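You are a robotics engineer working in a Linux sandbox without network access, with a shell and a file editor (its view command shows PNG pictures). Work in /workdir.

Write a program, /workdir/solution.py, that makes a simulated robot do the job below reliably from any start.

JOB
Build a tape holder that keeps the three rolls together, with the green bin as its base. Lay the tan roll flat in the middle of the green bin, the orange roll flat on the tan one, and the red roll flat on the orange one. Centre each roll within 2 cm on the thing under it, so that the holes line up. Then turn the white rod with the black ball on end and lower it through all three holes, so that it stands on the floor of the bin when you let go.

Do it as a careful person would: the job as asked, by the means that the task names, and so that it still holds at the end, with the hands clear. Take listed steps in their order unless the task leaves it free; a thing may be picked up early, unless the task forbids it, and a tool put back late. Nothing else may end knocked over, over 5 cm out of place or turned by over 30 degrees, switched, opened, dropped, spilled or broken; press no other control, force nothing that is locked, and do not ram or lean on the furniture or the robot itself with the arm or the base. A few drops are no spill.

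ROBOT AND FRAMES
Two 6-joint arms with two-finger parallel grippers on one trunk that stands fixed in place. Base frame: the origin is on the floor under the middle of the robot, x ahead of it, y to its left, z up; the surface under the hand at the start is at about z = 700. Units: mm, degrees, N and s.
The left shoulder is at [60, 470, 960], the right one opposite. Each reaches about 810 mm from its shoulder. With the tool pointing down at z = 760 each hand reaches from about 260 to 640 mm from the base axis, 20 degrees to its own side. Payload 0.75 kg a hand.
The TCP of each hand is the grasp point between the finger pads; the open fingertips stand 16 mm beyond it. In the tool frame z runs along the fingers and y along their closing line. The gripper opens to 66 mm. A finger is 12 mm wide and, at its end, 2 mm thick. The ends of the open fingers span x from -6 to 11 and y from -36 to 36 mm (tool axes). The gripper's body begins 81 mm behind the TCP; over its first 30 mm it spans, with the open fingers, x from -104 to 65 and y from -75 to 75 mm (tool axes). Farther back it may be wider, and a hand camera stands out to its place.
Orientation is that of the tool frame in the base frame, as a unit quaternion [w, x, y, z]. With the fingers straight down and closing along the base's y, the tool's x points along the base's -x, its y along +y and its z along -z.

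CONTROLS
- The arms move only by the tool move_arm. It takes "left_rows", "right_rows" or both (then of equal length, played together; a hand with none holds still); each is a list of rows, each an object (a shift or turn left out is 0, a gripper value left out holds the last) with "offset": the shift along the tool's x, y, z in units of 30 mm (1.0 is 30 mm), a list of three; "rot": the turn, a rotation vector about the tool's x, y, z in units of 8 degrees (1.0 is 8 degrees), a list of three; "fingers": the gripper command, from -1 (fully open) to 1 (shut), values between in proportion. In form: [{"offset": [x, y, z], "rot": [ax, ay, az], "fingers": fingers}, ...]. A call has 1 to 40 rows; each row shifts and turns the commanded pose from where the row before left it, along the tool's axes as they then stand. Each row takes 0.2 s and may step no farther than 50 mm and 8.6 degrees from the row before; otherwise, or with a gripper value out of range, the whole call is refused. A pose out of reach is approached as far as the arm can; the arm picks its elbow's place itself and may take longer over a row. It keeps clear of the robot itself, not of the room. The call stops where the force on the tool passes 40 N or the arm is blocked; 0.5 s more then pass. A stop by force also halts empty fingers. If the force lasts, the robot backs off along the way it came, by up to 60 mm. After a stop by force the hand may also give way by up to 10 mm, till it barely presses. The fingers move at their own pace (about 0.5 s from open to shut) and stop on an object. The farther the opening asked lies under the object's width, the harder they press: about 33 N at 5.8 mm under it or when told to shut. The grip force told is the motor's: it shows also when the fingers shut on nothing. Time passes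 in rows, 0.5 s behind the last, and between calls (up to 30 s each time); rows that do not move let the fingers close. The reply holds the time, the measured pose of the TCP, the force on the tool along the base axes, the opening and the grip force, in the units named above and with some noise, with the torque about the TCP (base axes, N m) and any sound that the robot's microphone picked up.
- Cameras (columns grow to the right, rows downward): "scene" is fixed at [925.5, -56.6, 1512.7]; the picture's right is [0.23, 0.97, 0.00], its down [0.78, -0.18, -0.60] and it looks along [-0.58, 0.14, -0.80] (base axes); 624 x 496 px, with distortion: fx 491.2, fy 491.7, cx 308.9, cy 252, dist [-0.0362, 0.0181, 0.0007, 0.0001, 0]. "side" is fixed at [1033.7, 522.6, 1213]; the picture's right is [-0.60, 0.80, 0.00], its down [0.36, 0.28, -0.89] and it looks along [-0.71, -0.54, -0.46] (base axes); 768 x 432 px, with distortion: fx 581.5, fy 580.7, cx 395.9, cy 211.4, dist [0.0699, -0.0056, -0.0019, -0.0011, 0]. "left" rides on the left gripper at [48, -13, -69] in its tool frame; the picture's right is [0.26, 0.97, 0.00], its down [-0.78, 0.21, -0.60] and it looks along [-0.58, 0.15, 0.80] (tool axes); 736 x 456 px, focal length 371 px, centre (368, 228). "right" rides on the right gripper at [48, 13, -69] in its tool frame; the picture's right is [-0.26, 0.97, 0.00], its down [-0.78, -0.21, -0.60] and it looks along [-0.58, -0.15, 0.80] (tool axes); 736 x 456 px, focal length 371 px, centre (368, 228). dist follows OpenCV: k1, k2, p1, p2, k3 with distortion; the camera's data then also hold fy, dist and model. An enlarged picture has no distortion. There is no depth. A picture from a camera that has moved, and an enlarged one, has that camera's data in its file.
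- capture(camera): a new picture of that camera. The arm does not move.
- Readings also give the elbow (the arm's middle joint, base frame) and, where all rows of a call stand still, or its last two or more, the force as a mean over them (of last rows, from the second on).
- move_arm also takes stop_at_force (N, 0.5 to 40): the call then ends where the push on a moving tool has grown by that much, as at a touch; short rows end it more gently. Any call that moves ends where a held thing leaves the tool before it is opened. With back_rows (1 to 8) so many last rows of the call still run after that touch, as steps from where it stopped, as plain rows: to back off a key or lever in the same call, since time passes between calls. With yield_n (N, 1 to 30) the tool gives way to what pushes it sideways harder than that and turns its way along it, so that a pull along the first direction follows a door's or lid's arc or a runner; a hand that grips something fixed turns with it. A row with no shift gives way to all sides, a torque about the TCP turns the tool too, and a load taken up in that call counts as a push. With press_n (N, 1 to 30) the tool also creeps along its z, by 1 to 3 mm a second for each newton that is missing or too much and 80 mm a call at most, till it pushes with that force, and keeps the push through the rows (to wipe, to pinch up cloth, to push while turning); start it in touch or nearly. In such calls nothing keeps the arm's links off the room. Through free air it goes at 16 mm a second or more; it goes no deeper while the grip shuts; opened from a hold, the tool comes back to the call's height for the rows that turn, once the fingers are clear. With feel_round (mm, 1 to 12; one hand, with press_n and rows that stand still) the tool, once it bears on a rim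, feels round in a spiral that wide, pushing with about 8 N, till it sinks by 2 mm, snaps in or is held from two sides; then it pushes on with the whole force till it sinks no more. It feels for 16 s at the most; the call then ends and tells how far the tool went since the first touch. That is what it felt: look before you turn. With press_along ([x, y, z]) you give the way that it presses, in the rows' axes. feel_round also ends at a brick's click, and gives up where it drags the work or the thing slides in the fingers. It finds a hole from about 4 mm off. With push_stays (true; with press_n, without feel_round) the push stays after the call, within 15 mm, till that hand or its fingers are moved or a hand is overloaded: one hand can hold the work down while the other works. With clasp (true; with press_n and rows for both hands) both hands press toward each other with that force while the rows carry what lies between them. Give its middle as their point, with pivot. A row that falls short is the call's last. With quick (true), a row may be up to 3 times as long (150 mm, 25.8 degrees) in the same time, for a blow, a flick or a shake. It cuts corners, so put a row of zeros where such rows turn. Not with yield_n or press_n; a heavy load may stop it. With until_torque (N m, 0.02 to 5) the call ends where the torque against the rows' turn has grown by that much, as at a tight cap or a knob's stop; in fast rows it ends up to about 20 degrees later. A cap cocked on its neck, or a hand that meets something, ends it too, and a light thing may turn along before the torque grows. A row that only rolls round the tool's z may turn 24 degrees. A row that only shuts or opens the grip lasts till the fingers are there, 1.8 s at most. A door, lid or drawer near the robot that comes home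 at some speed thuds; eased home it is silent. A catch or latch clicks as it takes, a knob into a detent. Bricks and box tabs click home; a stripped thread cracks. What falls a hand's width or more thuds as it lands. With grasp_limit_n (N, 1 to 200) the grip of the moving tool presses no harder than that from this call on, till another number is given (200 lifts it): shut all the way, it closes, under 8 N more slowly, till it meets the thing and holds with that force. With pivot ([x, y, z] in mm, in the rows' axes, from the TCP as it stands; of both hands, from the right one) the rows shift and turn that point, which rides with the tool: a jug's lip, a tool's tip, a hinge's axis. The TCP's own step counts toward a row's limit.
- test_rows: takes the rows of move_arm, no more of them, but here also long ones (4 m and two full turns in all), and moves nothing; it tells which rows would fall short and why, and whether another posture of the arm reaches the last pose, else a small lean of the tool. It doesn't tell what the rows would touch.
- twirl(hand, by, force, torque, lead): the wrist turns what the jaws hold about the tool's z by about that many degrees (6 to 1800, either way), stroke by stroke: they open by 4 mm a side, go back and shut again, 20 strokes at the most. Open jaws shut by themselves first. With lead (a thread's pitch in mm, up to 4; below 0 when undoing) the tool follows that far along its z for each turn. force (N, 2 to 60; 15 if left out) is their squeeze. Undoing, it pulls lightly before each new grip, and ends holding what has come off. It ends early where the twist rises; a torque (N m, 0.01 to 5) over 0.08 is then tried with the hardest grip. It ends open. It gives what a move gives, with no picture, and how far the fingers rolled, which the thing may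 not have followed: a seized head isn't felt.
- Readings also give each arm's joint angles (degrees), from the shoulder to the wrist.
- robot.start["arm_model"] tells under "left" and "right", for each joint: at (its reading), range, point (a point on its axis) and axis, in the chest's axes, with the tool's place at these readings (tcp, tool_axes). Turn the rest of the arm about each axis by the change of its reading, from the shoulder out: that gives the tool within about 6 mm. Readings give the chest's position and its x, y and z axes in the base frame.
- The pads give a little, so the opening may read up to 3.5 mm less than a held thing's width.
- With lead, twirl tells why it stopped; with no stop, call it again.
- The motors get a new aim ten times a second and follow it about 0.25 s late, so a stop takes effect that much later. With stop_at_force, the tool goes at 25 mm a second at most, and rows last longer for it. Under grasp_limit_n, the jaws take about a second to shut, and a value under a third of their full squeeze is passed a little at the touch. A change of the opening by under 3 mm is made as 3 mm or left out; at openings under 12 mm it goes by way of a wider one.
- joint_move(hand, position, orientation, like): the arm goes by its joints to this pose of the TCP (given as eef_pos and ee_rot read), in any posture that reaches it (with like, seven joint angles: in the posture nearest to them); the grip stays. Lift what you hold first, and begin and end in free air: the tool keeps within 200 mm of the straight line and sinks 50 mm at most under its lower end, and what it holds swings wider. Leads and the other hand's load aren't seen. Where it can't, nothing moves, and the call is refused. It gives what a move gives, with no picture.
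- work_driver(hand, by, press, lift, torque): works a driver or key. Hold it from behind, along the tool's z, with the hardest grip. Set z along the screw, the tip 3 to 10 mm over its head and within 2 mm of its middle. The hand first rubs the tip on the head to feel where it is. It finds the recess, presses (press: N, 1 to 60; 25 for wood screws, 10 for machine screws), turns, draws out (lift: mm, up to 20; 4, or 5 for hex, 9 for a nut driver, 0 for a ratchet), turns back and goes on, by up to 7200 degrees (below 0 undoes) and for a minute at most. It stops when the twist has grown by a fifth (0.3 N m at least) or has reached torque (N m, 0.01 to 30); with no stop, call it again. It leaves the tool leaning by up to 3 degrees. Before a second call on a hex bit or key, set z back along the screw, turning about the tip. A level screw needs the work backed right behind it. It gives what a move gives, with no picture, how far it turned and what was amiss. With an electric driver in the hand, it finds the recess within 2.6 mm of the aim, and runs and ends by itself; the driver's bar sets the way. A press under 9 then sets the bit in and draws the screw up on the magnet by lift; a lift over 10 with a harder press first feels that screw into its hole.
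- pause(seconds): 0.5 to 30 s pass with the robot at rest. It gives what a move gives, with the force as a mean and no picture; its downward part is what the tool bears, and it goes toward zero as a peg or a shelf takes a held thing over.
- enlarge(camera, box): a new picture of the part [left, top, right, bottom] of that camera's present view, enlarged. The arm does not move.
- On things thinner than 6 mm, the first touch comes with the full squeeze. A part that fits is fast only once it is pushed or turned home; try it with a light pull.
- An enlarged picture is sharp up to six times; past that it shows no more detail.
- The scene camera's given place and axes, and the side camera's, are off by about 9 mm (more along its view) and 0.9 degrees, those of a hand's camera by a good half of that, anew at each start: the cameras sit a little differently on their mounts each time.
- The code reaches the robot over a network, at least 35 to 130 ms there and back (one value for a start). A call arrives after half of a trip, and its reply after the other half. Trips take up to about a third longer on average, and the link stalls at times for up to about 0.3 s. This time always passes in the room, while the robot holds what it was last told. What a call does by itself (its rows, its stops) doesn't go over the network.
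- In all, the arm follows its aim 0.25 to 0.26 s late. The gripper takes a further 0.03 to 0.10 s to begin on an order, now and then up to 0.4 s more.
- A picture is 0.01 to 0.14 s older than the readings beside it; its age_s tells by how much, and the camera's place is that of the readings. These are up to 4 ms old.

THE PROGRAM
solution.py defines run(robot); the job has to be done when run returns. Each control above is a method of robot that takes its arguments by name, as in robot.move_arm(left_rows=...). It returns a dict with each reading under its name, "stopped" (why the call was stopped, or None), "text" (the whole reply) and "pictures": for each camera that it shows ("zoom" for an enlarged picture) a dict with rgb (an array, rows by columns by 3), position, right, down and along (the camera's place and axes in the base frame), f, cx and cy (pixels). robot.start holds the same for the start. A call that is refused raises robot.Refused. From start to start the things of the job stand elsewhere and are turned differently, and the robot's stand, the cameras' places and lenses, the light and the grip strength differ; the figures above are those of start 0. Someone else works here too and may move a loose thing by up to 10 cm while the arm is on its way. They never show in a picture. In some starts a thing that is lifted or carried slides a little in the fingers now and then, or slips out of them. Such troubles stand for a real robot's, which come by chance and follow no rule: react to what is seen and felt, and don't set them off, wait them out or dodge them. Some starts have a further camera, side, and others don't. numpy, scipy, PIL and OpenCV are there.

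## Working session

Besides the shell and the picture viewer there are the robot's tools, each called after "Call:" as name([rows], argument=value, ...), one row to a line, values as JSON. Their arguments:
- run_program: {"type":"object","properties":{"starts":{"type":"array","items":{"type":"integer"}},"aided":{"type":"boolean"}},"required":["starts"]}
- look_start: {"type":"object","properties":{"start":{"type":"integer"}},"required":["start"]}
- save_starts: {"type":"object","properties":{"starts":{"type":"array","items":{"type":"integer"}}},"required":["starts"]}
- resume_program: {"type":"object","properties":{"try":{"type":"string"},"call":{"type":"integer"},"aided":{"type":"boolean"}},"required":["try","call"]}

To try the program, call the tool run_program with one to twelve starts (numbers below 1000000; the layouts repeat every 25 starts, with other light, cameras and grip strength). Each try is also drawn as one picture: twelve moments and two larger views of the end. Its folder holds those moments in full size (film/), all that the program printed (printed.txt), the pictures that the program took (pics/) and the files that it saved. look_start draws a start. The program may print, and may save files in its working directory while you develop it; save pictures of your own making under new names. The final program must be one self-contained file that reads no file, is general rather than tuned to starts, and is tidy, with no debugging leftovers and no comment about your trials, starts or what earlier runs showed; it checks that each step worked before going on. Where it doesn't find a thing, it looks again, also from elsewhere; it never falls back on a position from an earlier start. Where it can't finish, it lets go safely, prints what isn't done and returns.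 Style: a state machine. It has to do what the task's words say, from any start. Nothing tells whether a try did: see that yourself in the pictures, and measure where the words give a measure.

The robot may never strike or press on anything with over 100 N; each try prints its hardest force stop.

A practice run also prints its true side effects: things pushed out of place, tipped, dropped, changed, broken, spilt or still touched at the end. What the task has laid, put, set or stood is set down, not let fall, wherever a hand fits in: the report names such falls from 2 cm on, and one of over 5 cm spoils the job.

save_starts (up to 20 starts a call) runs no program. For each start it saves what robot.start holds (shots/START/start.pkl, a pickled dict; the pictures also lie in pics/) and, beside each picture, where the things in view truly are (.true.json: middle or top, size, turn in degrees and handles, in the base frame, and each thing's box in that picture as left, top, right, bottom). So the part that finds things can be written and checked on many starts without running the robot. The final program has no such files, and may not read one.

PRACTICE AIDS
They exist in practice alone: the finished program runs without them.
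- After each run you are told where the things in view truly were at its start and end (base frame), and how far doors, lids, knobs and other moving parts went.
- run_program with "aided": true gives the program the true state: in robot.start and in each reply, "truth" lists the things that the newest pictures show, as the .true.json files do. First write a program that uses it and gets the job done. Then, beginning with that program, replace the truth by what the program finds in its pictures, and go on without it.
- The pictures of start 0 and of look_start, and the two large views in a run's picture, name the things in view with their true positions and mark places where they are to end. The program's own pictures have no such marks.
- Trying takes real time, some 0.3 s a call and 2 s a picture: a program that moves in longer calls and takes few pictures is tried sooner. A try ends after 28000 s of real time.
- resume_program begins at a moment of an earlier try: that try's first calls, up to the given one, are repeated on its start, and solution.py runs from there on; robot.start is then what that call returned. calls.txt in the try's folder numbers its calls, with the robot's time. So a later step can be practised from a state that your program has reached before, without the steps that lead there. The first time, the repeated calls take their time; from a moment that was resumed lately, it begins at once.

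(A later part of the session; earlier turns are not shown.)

Call:
run_program(starts=[0], aided=true)

```text
start 0: the program ran to its end; ended at 703 s after 447 calls; force stops 0; side effects: pk tape is still touched; picture: runs/010_start0/film.png
truly, at the start (base frame, mm): tape roll middle [399.0, 306.0, 724.0], turned 146.0 degrees; first green parts bin top [425.0, 69.0, 706.0], turned 160.0 degrees; marking tape roll middle [349.0, -123.0, 725.0], turned 112.0 degrees; warning tape roll middle [617.0, -86.0, 724.0], turned 74.0 degrees; downrod middle [574.0, 274.0, 721.0], turned -132.0 degrees; parts bin middle [425.0, 69.0, 730.0], turned 160.0 degrees
truly, at the end (base frame, mm): tape roll middle [404.0, 311.0, 724.0], turned -163.0 degrees; first green parts bin top [425.0, 69.0, 706.0], turned 160.0 degrees; marking tape roll middle [349.0, -123.0, 725.0], turned 112.0 degrees; warning tape roll middle [617.0, -86.0, 724.0], turned 74.0 degrees; downrod middle [574.0, 274.0, 721.0], turned -132.0 degrees; parts bin middle [425.0, 69.0, 730.0], turned 160.0 degrees
13
   ph 18 w20.0 moved0 turned-1 tilt0 ph2 -17 TROUBLE the left arm was stopped in row 4 (left hand): the held thing left the tool; the commanded pose is now the measured one
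   ph-12 w19.2 moved1 turned0 tilt0 ph2 -12
   ph -8 w18.1 moved2 turned2 tilt0 ph2 -10
   ph -4 w17.0 moved4 turned3 tilt1 ph2 -7
lean 20 depth 4:
   ph  0 w15.7 moved1 turned0 tilt0 ph2 0 | lifted w15.7 tilt0 later w15.7 tilt0
   ph  4 w16.7 moved2 turned0 tilt0 ph2 4
   ph  8 w18.4 moved1 turned-3 tilt0 ph2 11 | lifted w17.3 tilt3 later w17.3 tilt3
   ph 12 w19.2 moved3 turned-2 tilt0 ph2 14
   ph 18 w19.7 moved1 turned-1 tilt0 ph2 -17 | lifted w19.7 tilt0 later w19.7 tilt0
   ph-12 w18.4 moved1 turned-2 tilt0 ph2 -10
   ph -8 w17.0 moved3 turned-2 tilt0 ph2 -6
   ph -4 w16.2 moved2 turned0 tilt0 ph2 -4
   stopped: time: 509.0 left_eef_pos: [453.9, 314.4, 768.6] left_ee_rot: stopped in row 4 (left hand): the held thing left the tool; the commanded pose is now the measured one
lean 30 depth 10:
   ph  0 w18.1 moved4 turned5 tilt2 ph2 -5 TROUBLE the left arm was stopped in row 4 (left hand): the held thing left the tool; the commanded pose is now the measured one
   ph  4 w19.2 moved4 turned4 tilt0 ph2 0
   ph  8 w19.4 moved6 turned3 tilt1 ph2 5 | lifted w18.4 tilt9 later w18.4 tilt8
   ph 12 w21.1 moved3 turned4 tilt0 ph2 8
   ph 18 w20.8 moved2 turned0 tilt1 ph2 18 | lifted w20.5 tilt1 later w19.7 tilt4
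   ph-12 w20.0 moved3 turned2 tilt0 ph2 -14
   ph -8 w18.9 moved4 turned4 tilt0 ph2 -12
   ph -4 w18.4 moved5 turned4 tilt1 ph2 -8
lean 30 depth 4:
   ph  0 w16.7 moved1 turned1 tilt0 ph2 -1 | lifted w16.7 tilt0 later w16.5 tilt0
   ph  4 w18.1 moved0 turned1 tilt0 ph2 3
   ph  8 w19.2 moved2 turned-2 tilt0 ph2 10 | lifted w18.9 tilt2 later w18.9 tilt2
   ph 12 w20.0 moved2 turned-3 tilt0 ph2 15
   ph 18 w20.2 moved1 turned-1 tilt0 ph2 -17 | lifted w20.2 tilt0 later w20.2 tilt0
   ph-12 w18.9 moved2 turned0 tilt0 ph2 -11
   ph -8 w18.1 moved2 turned1 tilt0 ph2 -10
   ph -4 w17.0 moved4 turned3 tilt1 ph2 -7
lean 30 depth 0:
   ph  0 w16.2 moved3 turned-3 tilt0 ph2 3 | lifted w16.2 tilt0 later w16.2 tilt1
   ph  4 w16.7 moved1 turned0 tilt0 ph2 4
   ph  8 w18.6 moved3 turned-4 tilt0 ph2 12 | lifted w18.6 tilt0 later w18.6 tilt0
   ph 12 w19.4 moved5 turned-5 tilt0 ph2 17
   ph 18 w19.4 moved4 turned-4 tilt1 ph2 -14 | lifted w19.4 tilt1 later w19.7 tilt0
   ph-12 w17.6 moved4 turned-4 tilt0 ph2 -8
   ph -8 w16.5 moved2 turned-4 tilt0 ph2 -4
   ph -4 w15.9 moved3 turned-1 tilt0 ph2 -3
```

```bash
cd /workdir && cat runs/010_start0/printed.txt | cut -c1-200
```

```text
lean 0 depth 17:
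   ph  0 w15.7 moved2 turned0 tilt1 ph2 0 | lifted w15.7 tilt1 later w15.7 tilt1
   ph  4 w15.7 moved2 turned3 tilt0 ph2 1
   ph  8 w16.2 moved2 turned4 tilt1 ph2 3 | lifted w16.2 tilt1 later w16.2 tilt1
   ph 12 w17.8 moved3 turned3 tilt0 ph2 9
   ph 18 w18.9 moved0 turned-1 tilt0 ph2 -17 | lifted w18.6 tilt0 later w18.6 tilt0
   ph-12 w18.6 moved1 turned0 tilt1 ph2 -12
   ph -8 w17.3 moved1 turned0 tilt1 ph2 -8
   ph -4 w16.2 moved1 turned0 tilt0 ph2 -4
   stopped: time: 124.0 left_eef_pos: [446.3, 308.8, 769.4] left_ee_rot: stopped in row 4 (left hand): the held thing left the tool; the commanded pose is now the measured one
lean 0 depth 10:
   ph  0 w15.7 moved0 turned0 tilt0 ph2 0 | lifted w15.7 tilt1 later w15.7 tilt1
   ph  4 w15.7 moved2 turned3 tilt0 ph2 1
   ph  8 w15.7 moved6 turned9 tilt1 ph2 -1 TROUBLE the left arm was stopped in row 4 (left hand): the held thing left the tool; the commanded pose is now the measured one
   ph 12 w18.1 moved1 turned1 tilt0 ph2 11
   ph 18 w18.6 moved1 turned1 tilt0 ph2 17 | lifted w18.6 tilt0 later w18.4 tilt0
   ph-12 w18.4 moved1 turned0 tilt0 ph2 -12
   ph -8 w17.0 moved3 turned-1 tilt0 ph2 -6
   ph -4 w16.2 moved1 turned-1 tilt1 ph2 -3
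lean 10 depth 17:
   ph  0 w15.9 moved3 turned2 tilt1 ph2 -2 | lifted w15.9 tilt1 later w15.9 tilt1
   ph  4 w16.2 moved3 turned2 tilt2 ph2 2
   ph  8 w17.3 moved3 turned3 tilt1 ph2 5 | lifted w17.3 tilt1 later w17.3 tilt1
   ph 12 w18.9 moved1 turned0 tilt0 ph2 12
   ph 18 w19.4 moved1 turned2 tilt1 ph2 16 | lifted w19.4 tilt1 later w19.4 tilt1
   ph-12 w18.9 moved2 turned1 tilt1 ph2 -13
   ph -8 w18.6 moved2 turned3 tilt2 ph2 -11
   ph -4 w17.0 moved4 turned3 tilt1 ph2 -7
   stopped: time: 280.6 left_eef_pos: [441.4, 314.6, 769.0] left_ee_rot: stopped in row 4 (left hand): the held thing left the tool; the commanded pose is now the measured one
lean 10 depth 10:
   ph  0 w15.7 moved2 turned0 tilt0 ph2 -0 | lifted w15.7 tilt0 later w15.7 tilt1
   ph  4 w15.9 moved1 turned2 tilt0 ph2 2
   ph  8 w17.8 moved0 turned0 tilt0 ph2 8 | lifted w17.8 tilt0 later w17.8 tilt1
   ph 12 w18.6 moved0 turned-1 tilt0 ph2 13
   ph 18 w19.2 moved1 turned0 tilt0 ph2 18 TROUBLE the left arm was stopped in row 4 (left hand): the held thing left the tool; the commanded pose is now the measured one
   ph-12 w18.4 moved1 turned-1 tilt0 ph2 -11
   ph -8 w17.6 moved1 turned0 tilt0 ph2 -8
   ph -4 w16.7 moved1 turned2 tilt0 ph2 -6
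lean 20 depth 17:
   ph  0 w17.6 moved5 turned4 tilt2 ph2 -4 | lifted w17.6 tilt2 later w17.6 tilt2
   ph  4 w18.6 moved5 turned5 tilt0 ph2 -1
   ph  8 w20.0 moved5 turned4 tilt1 ph2 4 | lifted w18.4 tilt11 later w18.4 tilt11
   ph 12 w20.8 moved5 turned4 tilt1 ph2 8
   ph 18 w21.1 moved4 turned3 tilt0 ph2 15 | lifted w20.2 tilt4 later w20.0 tilt3
   ph-12 w19.7 moved4 turned2 tilt1 ph2 -14
   ph -8 w18.6 moved5 turned3 tilt2 ph2 -11
   ph -4 w17.3 moved6 turned4 tilt2 ph2 -7
   stopped: time: 414.8 left_eef_pos: [441.4, 311.5, 768.8] left_ee_rot: stopped in row 4 (left hand): the held thing left the tool; the commanded pose is now the measured one
lean 20 depth 10:
   ph  0 w16.2 moved3 turned5 tilt1 ph2 -4 | lifted w16.2 tilt1 later w16.2 tilt2
   ph  4 w17.3 moved1 turned2 tilt0 ph2 2
   ph  8 w18.9 moved1 turned-1 tilt0 ph2 9 | lifted w18.9 tilt0 later w18.9 tilt1
   ph 12 w19.7 moved2 turned-1 tilt0 ph2 13
   ph 18 w20.0 moved0 turned-1 tilt0 ph2 -17 TROUBLE the left arm was stopped in row 4 (left hand): the held thing left the tool; the commanded pose is now the measured one
   ph-12 w19.2 moved1 turned0 tilt0 ph2 -12
   ph -8 w18.1 moved2 turned2 tilt0 ph2 -10
   ph -4 w17.0 moved4 turned3 tilt1 ph2 -7
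lean 20 depth 4:
   ph  0 w15.7 moved1 turned0 tilt0 ph2 0 | lifted w15.7 tilt0 later w15.7 tilt0
   ph  4 w16.7 moved2 turned0 tilt0 ph2 4
   ph  8 w18.4 moved1 turned-3 tilt0 ph2 11 | lifted w17.3 tilt3 later w17.3 tilt3
   ph 12 w19.2 moved3 turned-2 tilt0 ph2 14
   ph 18 w19.7 moved1 turned-1 tilt0 ph2 -17 | lifted w19.7 tilt0 later w19.7 tilt0
   ph-12 w18.4 moved1 turned-2 tilt0 ph2 -10
   ph -8 w17.0 moved3 turned-2 tilt0 ph2 -6
   ph -4 w16.2 moved2 turned0 tilt0 ph2 -4
   stopped: time: 509.0 left_eef_pos: [453.9, 314.4, 768.6] left_ee_rot: stopped in row 4 (left hand): the held thing left the tool; the commanded pose is now the measured one
lean 30 depth 10:
   ph  0 w18.1 moved4 turned5 tilt2 ph2 -5 TROUBLE the left arm was stopped in row 4 (left hand): the held thing left the tool; the commanded pose is now the measured one
   ph  4 w19.2 moved4 turned4 tilt0 ph2 0
   ph  8 w19.4 moved6 turned3 tilt1 ph2 5 | lifted w18.4 tilt9 later w18.4 tilt8
   ph 12 w21.1 moved3 turned4 tilt0 ph2 8
   ph 18 w20.8 moved2 turned0 tilt1 ph2 18 | lifted w20.5 tilt1 later w19.7 tilt4
   ph-12 w20.0 moved3 turned2 tilt0 ph2 -14
   ph -8 w18.9 moved4 turned4 tilt0 ph2 -12
   ph -4 w18.4 moved5 turned4 tilt1 ph2 -8
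lean 30 depth 4:
   ph  0 w16.7 moved1 turned1 tilt0 ph2 -1 | lifted w16.7 tilt0 later w16.5 tilt0
   ph  4 w18.1 moved0 turned1 tilt0 ph2 3
   ph  8 w19.2 moved2 turned-2 tilt0 ph2 10 | lifted w18.9 tilt2 later w18.9 tilt2
   ph 12 w20.0 moved2 turned-3 tilt0 ph2 15
   ph 18 w20.2 moved1 turned-1 tilt0 ph2 -17 | lifted w20.2 tilt0 later w20.2 tilt0
   ph-12 w18.9 moved2 turned0 tilt0 ph2 -11
   ph -8 w18.1 moved2 turned1 tilt0 ph2 -10
   ph -4 w17.0 moved4 turned3 tilt1 ph2 -7
lean 30 depth 0:
   ph  0 w16.2 moved3 turned-3 tilt0 ph2 3 | lifted w16.2 tilt0 later w16.2 tilt1
   ph  4 w16.7 moved1 turned0 tilt0 ph2 4
   ph  8 w18.6 moved3 turned-4 tilt0 ph2 12 | lifted w18.6 tilt0 later w18.6 tilt0
   ph 12 w19.4 moved5 turned-5 tilt0 ph2 17
   ph 18 w19.4 moved4 turned-4 tilt1 ph2 -14 | lifted w19.4 tilt1 later w19.7 tilt0
   ph-12 w17.6 moved4 turned-4 tilt0 ph2 -8
   ph -8 w16.5 moved2 turned-4 tilt0 ph2 -4
   ph -4 w15.9 moved3 turned-1 tilt0 ph2 -3
```

```bash
cd /workdir && ls src dev runs && wc -l src/* && cat dev/build.sh && cat src/a_geometry.py src/b_views.py src/c_things.py
```

```text
dev:
a.png
build.sh
colstat.py
common.py
diag.py
exp_base.py
exp_lean.py
kin0.py
m0.png
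m1.png
m2.png
mont.py
mot.py
plot.py
sid.py
summ.py
t1.py
t10.py
t11.py
t12.py
t2.py
t3.py
t4.py
t5.py
t6.py
t7.py
t8.py
t9.py

runs:
003_start0
004_start0
005_start0
006_start0
007_start0
008_start0
008_start1
009_start0
010_start0

src:
a_geometry.py
b_views.py
c_things.py
d_fit.py
e_find.py
f_chain.py
g_arm.py
h_world.py
i_plan.py
j_job.py
  114 src/a_geometry.py
  107 src/b_views.py
  263 src/c_things.py
  144 src/d_fit.py
   69 src/e_find.py
   47 src/f_chain.py
  127 src/g_arm.py
  211 src/h_world.py
  261 src/i_plan.py
  215 src/j_job.py
 1558 total
#!/bin/bash
cd /workdir; cat src/*.py > solution.py
if [ "$1" != "final" ]; then cat dev/diag.py >> solution.py; fi
if [ "$1" = "noside" ]; then sed -i 's/^NOSIDE=False/NOSIDE=True/' solution.py; fi
python3 -m py_compile solution.py && wc -l solution.py
"""Stacks three tape rolls in the green bin and stands the rod in their holes.

Things are found by fitting their outlines to the pictures. The same fits tell where the soft
arms truly are and how a thing sits in the fingers. A state machine (Job) moves one thing at a time.
"""
import collections
import enum
import itertools

import cv2
import numpy as np
from scipy.spatial.transform import Rotation

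TABLE_Z = 700.0
UP = np.array([0.0, 0.0, 1.0])
DOWN = np.diag([-1.0, 1.0, -1.0])  # The tool's axes with the fingers straight down.
HANDS = ("left", "right")


# ---------------------------------------------------------------- geometry
# A pose is a 4 x 4 matrix. Lengths are in mm, angles in degrees.

def unit(v):
    v = np.asarray(v, float)
    return v / (np.linalg.norm(v, axis=-1, keepdims=True) + 1e-12)


def heading(angle):
    return np.array([np.cos(np.radians(angle)), np.sin(np.radians(angle)), 0.0])


def bearing(v):
    return np.degrees(np.arctan2(v[1], v[0]))


def wrap(angle, period=360.0):
    return (angle + period / 2) % period - period / 2


def angle_between(a, b):
    return np.degrees(np.arccos(np.clip(unit(a) @ unit(b), -1, 1)))


def turn(vector):
    """The rotation matrix of a rotation vector."""
    return cv2.Rodrigues(np.radians(np.asarray(vector, float)))[0]


def about_y(angle):
    c, s = np.cos(np.radians(angle)), np.sin(np.radians(angle))
    return np.array([[c, 0, s], [0, 1, 0], [-s, 0, c]])


def about_z(angle):
    c, s = np.cos(np.radians(angle)), np.sin(np.radians(angle))
    return np.array([[c, -s, 0], [s, c, 0], [0, 0, 1]])


def turn_vector(matrix):
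    return Rotation.from_matrix(matrix).as_rotvec(degrees=True)


def turn_onto(a, b):
    """The smallest rotation that takes direction a to direction b."""
    return turn(unit(np.cross(a, b)) * angle_between(a, b))


def pose(position=(0, 0, 0), axes=None):
    result = np.eye(4)
    result[:3, 3] = position
    if axes is not None:
        result[:3, :3] = axes
    return result


def inverse(frame):
    return pose(-frame[:3, :3].T @ frame[:3, 3], frame[:3, :3].T)


def to_world(frame, points):
    return np.asarray(points, float) @ frame[:3, :3].T + frame[:3, 3]


def to_local(frame, points):
    return (np.asarray(points, float) - frame[:3, 3]) @ frame[:3, :3]


def moved(frame, shift=(0, 0, 0), rotation=(0, 0, 0)):
    """The pose shifted, and turned about its own origin, along the world's axes."""
    return pose(frame[:3, 3] + shift, turn(rotation) @ frame[:3, :3])


def raised(frame, height):
    return pose(frame[:3, 3] + height * UP, frame[:3, :3])


def difference(a, b):
    """The shift and the rotation vector that lead from pose b to pose a."""
    return np.r_[a[:3, 3] - b[:3, 3], turn_vector(a[:3, :3] @ b[:3, :3].T)]


def apart(a, b):
    """The distance between two points, seen from above."""
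    return np.hypot(a[0] - b[0], a[1] - b[1])


def blend(a, b, share):
    step = difference(b, a) * share
    return moved(a, step[:3], step[3:])


def ramp(x, low, high):
    return np.clip((x - low) / (high - low), 0.0, 1.0)


# ---------------------------------------------------------------- pictures

TABLE_COLOUR = np.array([0.59, 0.925, 1.0])
# Hue ramps up between the first two numbers and down between the next two;
# the last two are the ramp of the saturation.
HUES = {
    "red": (-28, -18, 10, 16, 0.18, 0.30),
    "orange": (11, 17, 33, 39, 0.22, 0.34),
    "tan": (32, 38, 66, 85, 0.14, 0.26),
    "warm": (-28, -18, 66, 85, 0.16, 0.28),
    "green": (105, 122, 158, 172, 0.25, 0.40),
    "bin": (115, 128, 148, 154, 0.30, 0.45),
    "table": (170, 180, 205, 220, 0.12, 0.22),
}


def colour_balance(rgb):
    """Channel gains that take a camera's colour cast out, judged by the table."""
    small = rgb[::4, ::4].astype(np.float32) / 255
    hue, sat, val = cv2.split(cv2.cvtColor(small, cv2.COLOR_RGB2HSV))
    table = (hue > 176) & (hue < 206) & (sat > 0.2) & (sat < 0.6) & (val > 0.4) & (val < 0.97)
    if table.mean() < 0.04:
        return np.ones(3, np.float32)
    gains = TABLE_COLOUR / np.median(small[table], axis=0)
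    return np.clip(gains / gains[1], 0.85, 1.18).astype(np.float32)


def camera_pose(picture):
    axes = np.array([picture["right"], picture["down"], picture["along"]], float).T
    return pose(picture["position"], Rotation.from_matrix(axes).as_matrix())


class Body:
    """Anything with a pose that a fit may adjust."""

    def __init__(self, frame):
        self.pose = np.array(frame, float)

    @property
    def position(self):
        return self.pose[:3, 3]


class View:
    """A picture whose camera sits at `mount` on `body`."""

    def __init__(self, picture, body, gains, mount=None):
        self.body, self.gains = body, gains
        self.mount = np.eye(4) if mount is None else mount
        self.focal = np.array([picture["f"], picture.get("fy", picture["f"])], float)
        self.centre = np.array([picture["cx"], picture["cy"]], float) - 0.5
        self.dist = picture.get("dist")
        raw = np.asarray(picture["rgb"], np.float32) / 255
        self.rgb = cv2.GaussianBlur(raw, (0, 0), 0.8) * gains
        self.size = np.array(self.rgb.shape[1::-1])
        self.maps = {}

    @property
    def camera(self):
        return self.body.pose @ self.mount

    def project(self, points):
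        local = to_local(self.camera, points)
        flat = local[..., :2] / np.maximum(local[..., 2:], 1.0)
        if self.dist is not None:
            k1, k2, p1, p2, k3 = self.dist
            x, y = np.moveaxis(np.clip(flat, -1.5, 1.5), -1, 0)
            r = x * x + y * y
            s = 1 + r * (k1 + r * (k2 + r * k3))
            flat = np.stack([x * s + 2 * p1 * x * y + p2 * (r + 2 * x * x),
                             y * s + 2 * p2 * x * y + p1 * (r + 2 * y * y)], -1)
        return flat * self.focal + self.centre

    def depth(self, points):
        return to_local(self.camera, points)[..., 2]

    def shows(self, points, margin=3):
        pixels = self.project(points)
        inside = np.all((pixels > margin) & (pixels < self.size - 1 - margin), axis=-1)
        return inside & (self.depth(points) > 15)

    def likeness(self, colour):
        """For each pixel, how well it matches the named colour, from 0 to 1."""
        if colour not in self.maps:
            hue, sat, val = cv2.split(cv2.cvtColor(self.rgb, cv2.COLOR_RGB2HSV))
            if colour in ("white", "grey"):
                match = ramp(-sat, -0.28, -0.16) * ramp(val, 0.38, 0.55)
            elif colour == "black":
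                match = ramp(-val, -0.42, -0.28) * ramp(-sat * val, -0.16, -0.10)
            else:
                a, b, c, d, pale, strong = HUES[colour]
                hue = np.where(hue > 300, hue - 360, hue)
                match = (ramp(hue, a, b) * ramp(-hue, -d, -c) * ramp(sat, pale, strong)
                         * ramp(sat * val, 0.03, 0.07))
            self.maps[colour] = match.astype(np.float32)
        return self.maps[colour]

    def amount(self, colour, points):
        """How much of the colour the picture shows at those of the points that it takes in."""
        pixels = self.project(points)[self.shows(points)]
        return self.sample(self.likeness(colour), pixels[None]).mean() if len(pixels) else 0.0

    @staticmethod
    def sample(image, pixels, border=cv2.BORDER_REPLICATE):
        return cv2.remap(image, pixels.astype(np.float32), None, cv2.INTER_LINEAR, borderMode=border)


# ---------------------------------------------------------------- the things

def box_gap(offsets, half):
    """The distance from a box about the origin; below 0 inside it."""
    beyond = abs(offsets) - half
    return np.linalg.norm(np.maximum(beyond, 0), axis=-1) + np.minimum(beyond.max(-1), 0)


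def ring_gap(points, inner, outer, low, high, axis=2):
    """The distance from a hollow cylinder about one of the axes; below 0 inside it."""
    radius = np.linalg.norm(np.delete(points, axis, -1), axis=-1)
    offsets = np.stack([radius - (inner + outer) / 2, points[..., axis] - (low + high) / 2], -1)
    return box_gap(offsets, [(outer - inner) / 2, (high - low) / 2])


def circle(count):
    return np.array([heading(angle) for angle in np.arange(count) * 360 / count])


def rectangle(half, count):
    side = np.linspace(-1, 1, count)
    return np.array([p for s in side for p in ((s, -1), (s, 1), (-1, s), (1, s))]) * half


class Edges:
    """Points on a thing's edges, with the edges' directions and the way to their coloured side."""

    def __init__(self):
        self.parts = []

    def add(self, points, along, inward, colour, crease=False, keep=True):
        """A crease is a fold within the colour that is brighter on the inward side."""
        points = np.asarray(points, float)
        keep = np.broadcast_to(keep, len(points))
        self.parts.append([np.broadcast_to(a, points.shape)[keep] for a in (points, along, inward)]
                          + [np.full(keep.sum(), colour, "U8"), np.full(keep.sum(), crease)])

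    def line(self, a, b, count, inward, colour, crease=False):
        a, b = np.asarray(a, float), np.asarray(b, float)
        share = (np.arange(count)[:, None] + 0.5) / count
        self.add(a + share * (b - a), unit(b - a), inward, colour, crease)

    def flanks(self, eye, axis, radius, low, high, count, colour):
        """The two straight outlines of a cylinder about `axis` through the origin."""
        across = eye - (eye @ axis) * axis
        if np.linalg.norm(across) < 1.1 * radius:
            return
        cos = radius / np.linalg.norm(across)
        for side in (-1, 1):
            out = cos * unit(across) + side * np.sqrt(1 - cos * cos) * np.cross(axis, unit(across))
            self.line(radius * out + low * axis, radius * out + high * axis, count, -out, colour)

    def arrays(self):
        return [np.concatenate(column) for column in zip(*self.parts)]


class Thing(Body):
    """A thing of the job. In its own frame it tells:

    edges(eye): the edges that can be seen from there.
    gap(points): how far the points are from it.
    marks(): colour, height, flat points and weight of what a picture shows when it lies flat.
    coloured_right(view): whether the picture shows its colours where it is thought to be.
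    rest is the height of its origin over what it lies on; yaws are the turns that look different;
    hull is a set of points that enclose it.
    """

    AXIS = UP

    def __init__(self):
        super().__init__(np.eye(4))
        self.found = False

    @property
    def axis(self):
        return self.pose[:3, :3] @ self.AXIS

    @property
    def tilt(self):
        """How far it is from lying flat."""
        return 90 - abs(90 - angle_between(self.axis, UP))

    @property
    def points(self):
        return to_world(self.pose, self.hull)

    def level(self, base):
        """Takes it to lie flat at that height."""
        axes = turn_onto(self.axis, self.flat_axis(self.axis)) @ self.pose[:3, :3]
        self.pose = pose([*self.position[:2], base + self.rest], axes)

    @staticmethod
    def flat_axis(axis):
        """The nearest direction that its axis has when it lies flat."""
        return UP if axis[2] >= 0 else -UP

    def distance(self, points):
        return self.gap(to_local(self.pose, points))


class Roll(Thing):
    """A roll of tape; its z is its axis and its origin its middle."""

    OUTER, CORE, HOLE, WALL_MIDDLE = 54.7, 40.8, 38.0, 44.6
    radius, yaws = 55.0, range(1)

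    def __init__(self, colour, height):
        super().__init__()
        self.name, self.colour, self.rest = colour + " roll", colour, height / 2
        self.hull = np.vstack([self.OUTER * circle(16) + z * UP for z in (-self.rest, 0, self.rest)])

    def edges(self, eye):
        out = circle(72)
        along = np.cross(UP, out)
        face = UP * self.rest * np.sign(eye[2])
        side_seen = np.sum(unit(eye - self.OUTER * out) * out, axis=1)
        edges = Edges()
        edges.add(self.OUTER * out - face, along, face, "warm", keep=side_seen > 0.05)
        edges.flanks(eye, UP, self.OUTER, 3 - self.rest, self.rest - 3, 8, "warm")
        if abs(eye[2]) > self.rest + 8:
            edges.add(self.CORE * out + face, along, out, "warm")
            edges.add(self.OUTER * out + face, along, -out, "warm", keep=side_seen < -0.02)
            edges.add(self.OUTER * out + face, along, -out, "warm", True, keep=side_seen > 0.1)
        else:
            edges.add(self.OUTER * out + face, along, -face, "warm", keep=side_seen > 0.05)
        return edges

    def gap(self, points):
        return ring_gap(points, self.HOLE, self.OUTER, -self.rest, self.rest)

    def marks(self):
        ring = circle(24)[:, :2]
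        return [(self.colour, self.rest, 47 * ring, 0.6), (self.colour, 0, 52 * ring, 0.4),
                ("warm", self.rest, 22 * ring, -0.4), ("warm", self.rest, 70 * ring, -0.4)]

    def coloured_right(self, view):
        out = circle(36)
        points = to_world(self.pose, np.r_[self.OUTER * out - UP * self.rest / 2, 50 * out])
        amounts = {colour: view.amount(colour, points) for colour in ("tan", "orange", "red")}
        return amounts[self.colour] >= max(0.12, *amounts.values())


class Bin(Thing):
    """The open bin; its x is its long axis and its origin the middle of its underside."""

    LIP, BODY, INSIDE = np.array([85.8, 65.8]), np.array([79.7, 59.7]), np.array([75.0, 55.0])
    RIM_Z, LIP_Z, FLOOR_Z = 59.5, 46.5, 6.3
    name, radius, rest, yaws = "green bin", 108.0, 0.0, range(0, 180, 10)
    hull = np.array(list(itertools.product((-LIP[0], LIP[0]), (-LIP[1], LIP[1]), (0, RIM_Z))))

    def edges(self, eye):
        edges = Edges()
        for axis, sign in itertools.product((0, 1), (-1, 1)):
            out, along = np.eye(3)[axis] * sign, np.eye(3)[1 - axis]
            if eye @ out < self.LIP[axis]:
                levels = [(self.LIP, self.RIM_Z - 0.6, -out, False)]
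            else:
                levels = [(self.BODY, 0.5, UP, False), (self.LIP, self.LIP_Z, UP, True)]
            if eye @ out < self.INSIDE[axis] - 25:
                levels += [(self.INSIDE, self.RIM_Z - 0.8, out, True), (self.INSIDE, self.FLOOR_Z, -out, True)]
            for half, z, inward, crease in levels:
                middle, reach = out * half[axis] + UP * z, along * (half[1 - axis] - 7)
                edges.line(middle - reach, middle + reach, 22 if axis else 16, inward, "green", crease)
        for sx, sy in itertools.product((-1, 1), repeat=2):
            corner = np.r_[(self.BODY - 0.3) * (sx, sy), 0]
            if (eye[0] * sx > self.BODY[0]) != (eye[1] * sy > self.BODY[1]):
                edges.line(corner + 4 * UP, corner + 40 * UP, 6, -corner, "green")
        return edges

    def gap(self, points):
        def block(half, low, high):
            return box_gap(points - UP * (low + high) / 2, np.r_[half, (high - low) / 2])

        outside = np.minimum(block(self.BODY, 0, self.RIM_Z), block(self.LIP, self.LIP_Z, self.RIM_Z))
        return np.maximum(outside, -block(self.INSIDE, self.FLOOR_Z, 400))

    def marks(self):
        return [("bin", self.RIM_Z, rectangle(self.LIP - 6, 9), 0.6),
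                ("bin", 0, rectangle(self.BODY - 6, 9), 0.4),
                ("bin", self.RIM_Z, rectangle(self.LIP + 12, 9), -0.5),
                ("bin", 0, rectangle(self.BODY + 14, 9), -0.5)]

    def coloured_right(self, view):
        rim = rectangle(self.LIP - 5, 9)
        return view.amount("green", to_world(self.pose, np.c_[rim, np.full(len(rim), self.RIM_Z)])) > 0.3


class Rod(Thing):
    """The rod; its x points from the yoke to the ball and its origin is its middle."""

    HALF, TUBE, BALL, BALL_X, YOKE, YOKE_X = 100.0, 12.7, 21.0, 82.0, 27.0, -58.0
    AXIS = np.array([1.0, 0, 0])
    name, radius, rest, yaws = "rod", 105.0, 21.0, range(0, 360, 8)
    hull = np.vstack([np.roll(circle(8), 1, axis=1) * radius + [x, 0, 0] for x, radius in
                      ((-100, 21), (-60, 21), (-20, 13), (20, 13), (55, 13), (82, 21), (100, 13))])

    @property
    def tilt(self):
        return abs(90 - angle_between(self.axis, UP))

    @staticmethod
    def flat_axis(axis):
        return unit(axis * [1, 1, 0])

    def point(self, x):
        return self.position + x * self.axis

    def edges(self, eye):
        axis, edges = self.AXIS, Edges()
        edges.flanks(eye, axis, self.TUBE, self.YOKE_X + 6, self.BALL_X - 22, 30, "white")
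        middle = axis * self.BALL_X
        look = unit(eye - middle)
        cos = self.BALL / max(np.linalg.norm(eye - middle), 1.1 * self.BALL)
        first = unit(np.cross(look, axis + 1e-3))
        ring = circle(48) @ np.array([first, np.cross(look, first), look])
        out = cos * look + np.sqrt(1 - cos * cos) * ring
        edges.add(middle + self.BALL * out, np.cross(look, ring), -ring, "black", keep=abs(out[:, 0]) < 0.72)
        if 0.15 < unit(eye - axis * self.HALF)[0] and np.linalg.norm(eye - middle) < 250:
            out = np.roll(circle(32), 1, axis=1)
            end = np.where(out @ eye > self.TUBE, self.HALF - 1.3, self.HALF)[:, None] * axis
            edges.add(end + self.TUBE * out, np.cross(axis, out), -out, "grey")
        return edges

    def gap(self, points):
        tube = ring_gap(points, -self.TUBE, self.TUBE, -self.HALF, self.HALF, axis=0)
        yoke = ring_gap(points, -self.YOKE, self.YOKE - 3, -self.HALF, self.YOKE_X, axis=0)
        ball = np.linalg.norm(points - [self.BALL_X, 0, 0], axis=-1) - self.BALL
        return np.minimum.reduce([tube, yoke, np.maximum(ball, points[..., 0] - self.HALF)])

    def marks(self):
        line = np.c_[np.linspace(-50, 50, 14), np.zeros(14)]
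        ball = np.array([self.BALL_X - 3, 0]) + 9 * circle(6)[:, :2]
        return [("white", 0, line, 0.65), ("black", 0, ball, 0.35),
                ("white", 0, np.r_[line + [0, 36], line - [0, 36]], -0.65)]

    def coloured_right(self, view):
        tube = self.point(np.linspace(-50, 55, 14)[:, None])
        ball = to_world(self.pose, 15 * np.roll(circle(12), 1, axis=1) + [self.BALL_X - 4, 0, 0])
        return view.amount("white", tube) > 0.25 and view.amount("black", ball) > 0.4


class Fingers(Thing):
    """The outlines of the two fingers as the hand's own camera sees them, in the tool frame."""

    name, radius = "fingers", 80.0

    def __init__(self, opening):
        super().__init__()
        self.opening = opening

    def edges(self, eye):
        edges = Edges()
        for side in (-1, 1):
            y = side * self.opening / 2
            edges.line([8.5, y + side * 1.45, 16], [17.1, y + side * 15.6, -29], 20, [-1, -side, 0], "black")
            edges.line([-1.3, y, 16], [8.5, y, 16], 8, [0, side, -1], "black")
            edges.line([-1.3, y, 16], [-12.1, y, -29], 20, [1, side, 0], "black")
        return edges

    def gap(self, points):
        return np.ones(points.shape[:-1])
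```

```bash
cd /workdir && cat src/d_fit.py src/e_find.py src/f_chain.py
```

```text
# ---------------------------------------------------------------- fitting models to pictures

def hidden(points, eye, solids):
    """Which of the points have one of the solids between them and the eye."""
    steps = np.r_[np.arange(3, 120, 3.0), np.arange(120, 420, 10.0)]
    rays = points[:, None] + unit(eye - points)[:, None] * steps[:, None]
    before = steps < np.linalg.norm(eye - points, axis=1)[:, None]
    blocked = np.zeros(len(points), bool)
    for solid in solids:
        if np.linalg.norm(solid.position - points.mean(0)) < 400 + solid.radius:
            blocked |= np.any((solid.distance(rays) < -1) & before, axis=1)
    return blocked


class Match:
    """The edges that a picture shows near where a thing's model puts them."""

    def __init__(self, view, thing, reach, others=()):
        self.view, self.thing = view, thing
        eye = view.camera[:3, 3]
        local, along, inward, colours, creases = thing.edges(to_local(thing.pose, eye)).arrays()
        points = to_world(thing.pose, local)
        keep = view.shows(points, 5)
        if keep.any():
            keep[keep] = ~hidden(points[keep], eye, [thing, *(o for o in others if o is not thing)])
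        local, along, inward, colours, creases, points = (
            a[keep] for a in (local, along, inward, colours, creases, points))
        pixels = view.project(points)
        tangent = unit(view.project(to_world(thing.pose, local + 0.5 * along)) - pixels)
        normal = tangent @ [[0, 1], [-1, 0]]
        inside = view.project(to_world(thing.pose, local + 0.5 * unit(inward))) - pixels
        normal *= -np.sign(np.sum(normal * inside, axis=1))[:, None]
        scale = view.focal[0] / view.depth(points)
        offset, found = np.zeros(len(points)), np.zeros(len(points), bool)
        for colour in set(colours):
            some = colours == colour
            offset[some], found[some] = self.search(
                pixels[some], normal[some], reach * scale[some] + 1.5, colour, creases[some])
        covered = np.zeros(len(points), bool)  # By a finger or an arm, which are black.
        if len(points):
            dark = view.sample(view.likeness("black"), (pixels + 2 * normal)[None])[0] > 0.5
            covered = dark & (colours != "black") & (colours != "grey")
        self.expected = int(np.sum(found | ~covered))
        self.local, self.normal, self.scale = local[found], normal[found], scale[found]
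        self.target = (pixels + offset[:, None] * normal)[found]
        self.crease = creases[found]

    def search(self, pixels, normal, reach, colour, crease):
        """Along each normal, the offset of the edge that best fits the colours on its two sides."""
        view, gap = self.view, 3
        width = int(min(reach.max(), 110)) + gap + 1
        offsets = np.arange(-width, width + 1.0)
        line = pixels[:, None] + offsets[:, None] * normal[:, None]
        sideways = 1.5 * (normal @ [[0, 1], [-1, 0]])[:, None]

        def profile(image):
            return sum(view.sample(image, line + k * sideways) for k in (-1, 0, 1)) / 3

        rgb, like = profile(view.rgb), profile(view.likeness(colour))
        slope = np.linalg.norm(np.gradient(rgb, axis=1), axis=2)
        inner, outer = np.roll(like, gap, 1), np.roll(like, -gap, 1)
        light = rgb.sum(2) + 0.1
        darkening = 1 - np.roll(light, -gap, 1) / np.roll(light, gap, 1)
        fold = np.minimum(inner, outer) * ramp(darkening, 0.03, 0.3) * 0.7 * (reach < 25)[:, None]
        if colour == "green":  # The floor behind the bin is green too, but of a bluer kind.
            outer = np.roll(profile(view.likeness("bin")), -gap, 1) * (1 - 0.4 * ramp(abs(darkening), 0.1, 0.3))
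        outline = inner * (1 - outer)
        score = np.where(crease[:, None], fold, outline) * ramp(slope, 0.004, 0.02)
        if colour not in ("black", "grey"):  # Where a black finger covers a thing, that isn't its edge.
            score *= 1 - np.roll(profile(view.likeness("black")), -gap - 1, 1)
        peak = (slope >= np.roll(slope, 1, 1)) & (slope > np.roll(slope, -1, 1))
        seen = np.all((line > gap) & (line < view.size - 1 - gap), axis=2)
        score *= peak & seen & (abs(offsets) <= np.minimum(reach, width - gap - 1)[:, None])
        rank = score * np.sqrt(slope) * (1 - 0.5 * (offsets / reach[:, None]) ** 2) * (score > 0.15)
        best = np.clip(np.argmax(rank, axis=1), 1, len(offsets) - 2)
        rows = np.arange(len(pixels))
        a, b, c = (slope[rows, best + k] for k in (-1, 0, 1))
        fine = np.clip(0.5 * (a - c) / np.minimum(a - 2 * b + c, -1e-9), -0.5, 0.5)
        return offsets[best] + fine, rank[rows, best] > 0

    def errors(self):
        """How far each found edge lies outside the model's, in mm at the thing."""
        pixels = self.view.project(to_world(self.thing.pose, self.local))
        return np.sum((self.target - pixels) * self.normal, axis=1) / self.scale

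    def slopes(self, body):
        """How the model's edges move outward as the body shifts and turns."""
        points = to_world(self.thing.pose, self.local)
        camera = self.view.camera
        local = to_local(camera, points)
        sight = np.c_[self.normal, -np.sum(self.normal * local[:, :2], axis=1) / local[:, 2]]
        push = sight @ camera[:3, :3].T
        sign = (body is self.thing) - (body is self.view.body)
        return sign * np.c_[push, np.radians(np.cross(points - body.position, push))]

    def good(self):
        return int(np.sum(abs(self.errors()) < 0.6 + 1.0 / self.scale))


class Fit:
    """Adjusts the poses of the `free` bodies till the models' edges lie on the pictures' edges.

    sights: pairs of a view and a thing in it. free: for each body, how far it may be off
    (three shifts and three turns along the world's axes). reaches: how far to search, by turns.
    """

    def __init__(self, sights, free, reaches, others=()):
        bodies = list(free)
        priors = [body.pose.copy() for body in bodies]
        stiffness = 1 / np.concatenate([np.asarray(free[body], float) for body in bodies]) ** 2
        for reach in reaches:
            self.matches = [Match(view, thing, reach, others) for view, thing in sights]
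            for narrowing in (1.0, 0.5, 0.25, 0.15):
                system = np.diag(stiffness)
                pull = stiffness * np.concatenate([difference(p, b.pose) for p, b in zip(priors, bodies)])
                for match in self.matches:
                    errors = match.errors()
                    noise = 0.3 + 0.5 / match.scale
                    spread = np.maximum(noise, reach * narrowing)
                    weights = 1 / (1 + (errors / spread) ** 2) ** 2 / (noise * spread) / 6
                    slopes = np.hstack([match.slopes(body) for body in bodies])
                    system += slopes.T @ (slopes * weights[:, None])
                    pull += slopes.T @ (errors * weights)
                for body, step in zip(bodies, np.linalg.solve(system, pull).reshape(-1, 6)):
                    body.pose = moved(body.pose, step[:3], step[3:])
        self.doubt = dict(zip(bodies, np.sqrt(np.diag(np.linalg.inv(system))).reshape(-1, 6)))

    def good(self, thing, view=None):
        """How many of the thing's edge points lie on edges of the pictures."""
        return sum(m.good() for m in self.matches if m.thing is thing and view in (None, m.view))

    def share(self, thing, view=None):
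        expected = sum(m.expected for m in self.matches if m.thing is thing and view in (None, m.view))
        return self.good(thing, view) / max(expected, 1)


    def merit(self, thing=None):
        return sum(m.good() ** 2 / max(m.expected, 1) for m in self.matches if thing in (None, m.thing))

    def confirms(self, thing, view=None, share=0.45):
        """Whether the picture, or any one of them, shows the thing where it is now thought to be."""
        return any(m.good() >= max(20, share * m.expected) and thing.coloured_right(m.view)
                   for m in self.matches if m.thing is thing and view in (None, m.view))

# ---------------------------------------------------------------- finding things

CELL = 4.0
GRID = np.stack(np.meshgrid(np.arange(100, 900, CELL), np.arange(-720, 720, CELL), indexing="ij"), -1)
HELD_STILL = 1e-3


def from_above(view, colour, z):
    """The colour's likeness at each cell of the grid, in the level plane at height z."""
    points = np.dstack([GRID, np.full(GRID.shape[:2], z)])
    pixels = np.where(view.shows(points, 0)[..., None], view.project(points), -9)
    return view.sample(view.likeness(colour), pixels, cv2.BORDER_CONSTANT)


def table_area(view):
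    """The cells within the outline of the table, as far as the picture shows it."""
    table = cv2.morphologyEx((from_above(view, "table", TABLE_Z) > 0.5).astype(np.uint8),
                             cv2.MORPH_OPEN, np.ones((9, 9)))
    area = np.zeros_like(table)
    count, labels, stats, _ = cv2.connectedComponentsWithStats(table)
    if count > 1:
        large = 1 + np.flatnonzero(stats[1:, cv2.CC_STAT_AREA] > 0.15 * stats[1:, cv2.CC_STAT_AREA].max())
        cv2.fillConvexPoly(area, cv2.convexHull(cv2.findNonZero(np.isin(labels, large).astype(np.uint8))), 1)
    return area


def likely_poses(thing, view, base=TABLE_Z, count=5):
    """The places where the picture looks most as if the thing lay flat at the height `base`."""
    z = base + thing.rest
    layers = [(from_above(view, colour, z + height), points, weight)
              for colour, height, points, weight in thing.marks()]
    half = int(thing.radius / CELL) + 8
    scores = np.zeros((len(thing.yaws), *GRID.shape[:2]), np.float32)
    for score, yaw in zip(scores, thing.yaws):
        for image, points, weight in layers:
            cells = np.round(points @ about_z(yaw)[:2, :2].T / CELL).astype(int) + half
            kernel = np.zeros((2 * half + 1, 2 * half + 1), np.float32)
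            np.add.at(kernel, tuple(cells.T), weight / len(points))
            score += cv2.filter2D(image, -1, kernel, borderType=cv2.BORDER_CONSTANT)
    area = table_area(view)
    scores *= cv2.erode(area, np.ones((19, 19))) if isinstance(thing, Bin) else cv2.dilate(area, np.ones((25, 25)))
    yaws, poses, least = np.array(thing.yaws), [], max(0.15, 0.5 * scores.max())
    while len(poses) < count and scores.max() > least:
        k, *cell = np.unravel_index(scores.argmax(), scores.shape)
        place = GRID[tuple(cell)]
        poses.append(pose([*place, z], about_z(yaws[k])))
        for alike in np.flatnonzero(abs(wrap(yaws - yaws[k], thing.yaws.stop)) < 25):
            scores[alike][np.linalg.norm(GRID - place, axis=-1) < 25] = 0
    return poses


def doubt_of(thing, shift, angle):
    """How far a fit may move the thing. What lies flat stays flat."""
    if thing.tilt < 0.1:
        return [shift, shift, HELD_STILL, HELD_STILL, HELD_STILL, angle]
    return [shift] * 3 + [angle] * 3


def best_fit(thing, views, guesses, others, doubt=None, reaches=(16, 8, 4, 2)):
    """Fits the thing from each guess and leaves it in the best sound pose. Gives that fit's share, or 0."""
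    best = 0.0, 0.0, thing.pose
    for guess in guesses:
        thing.pose = guess
        fit = Fit([(view, thing) for view in views], {thing: doubt or doubt_of(thing, 30, 20)}, reaches, others)
        if fit.confirms(thing) and fit.merit() > best[0]:
            best = fit.merit(), fit.share(thing), thing.pose
    thing.pose = best[2]
    return best[1]

# ---------------------------------------------------------------- arm kinematics

class Chain:
    """One arm's joints: swing, shoulder, elbow, forearm roll, wrist bend and wrist roll."""

    UPPER, OFFSET, FOREARM, HAND = 300.0, 59.55, 300.0, 199.8

    def __init__(self, start, hand):
        model = start["arm_model"][hand]
        self.shoulder = np.array(start["chest position"]) + model["point"][1]
        self.low, self.high = np.delete(model["range"], 2, axis=0).T  # The third of the seven is fixed.

    def links(self, joints):
        """The elbow, the wrist and the tool's pose."""
        axes = about_z(joints[0]) @ about_y(joints[1])
        elbow = self.shoulder + axes @ [self.OFFSET, 0, self.UPPER]
        axes = axes @ about_y(joints[2])
        wrist = elbow + axes[:, 2] * self.FOREARM
        axes = axes @ about_z(joints[3]) @ about_y(joints[4]) @ about_z(joints[5])
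        return elbow, wrist, pose(wrist + axes[:, 2] * self.HAND, axes)

    def forward(self, joints):
        return self.links(joints)[2]

    def solve(self, tool):
        """The joint angles, elbow up and wrist bent forward, and how much reach is to spare."""
        arm = tool[:3, 3] - tool[:3, 2] * self.HAND - self.shoulder
        upper, span = np.hypot(self.UPPER, self.OFFSET), np.linalg.norm(arm)
        spare = upper + self.FOREARM - span
        bend = np.arccos(np.clip((span ** 2 - upper ** 2 - self.FOREARM ** 2) / (2 * upper * self.FOREARM), -1, 1))
        lift = np.arctan2(self.FOREARM * np.sin(bend), upper + self.FOREARM * np.cos(bend))
        kink = np.arctan2(self.OFFSET, self.UPPER)
        swing = bearing(arm)
        shoulder = np.degrees(np.arctan2(np.hypot(arm[0], arm[1]), arm[2]) - lift - kink)
        elbow = np.degrees(bend + kink)
        rest = (about_z(swing) @ about_y(shoulder + elbow)).T @ tool[:3, :3]
        roll = bearing(rest[:, 2])
        wrist = np.degrees(np.arccos(np.clip(rest[2, 2], -1, 1)))
        spin = bearing(((about_z(roll) @ about_y(wrist)).T @ rest)[:, 0])
        return np.array([swing, shoulder, elbow, roll, wrist, spin]), spare

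    def jacobian(self, joints):
        """Shift and turn of the tool for one degree of each joint."""
        here = self.forward(joints)
        return np.array([difference(self.forward(joints + 0.01 * step), here) / 0.01 for step in np.eye(6)]).T
```

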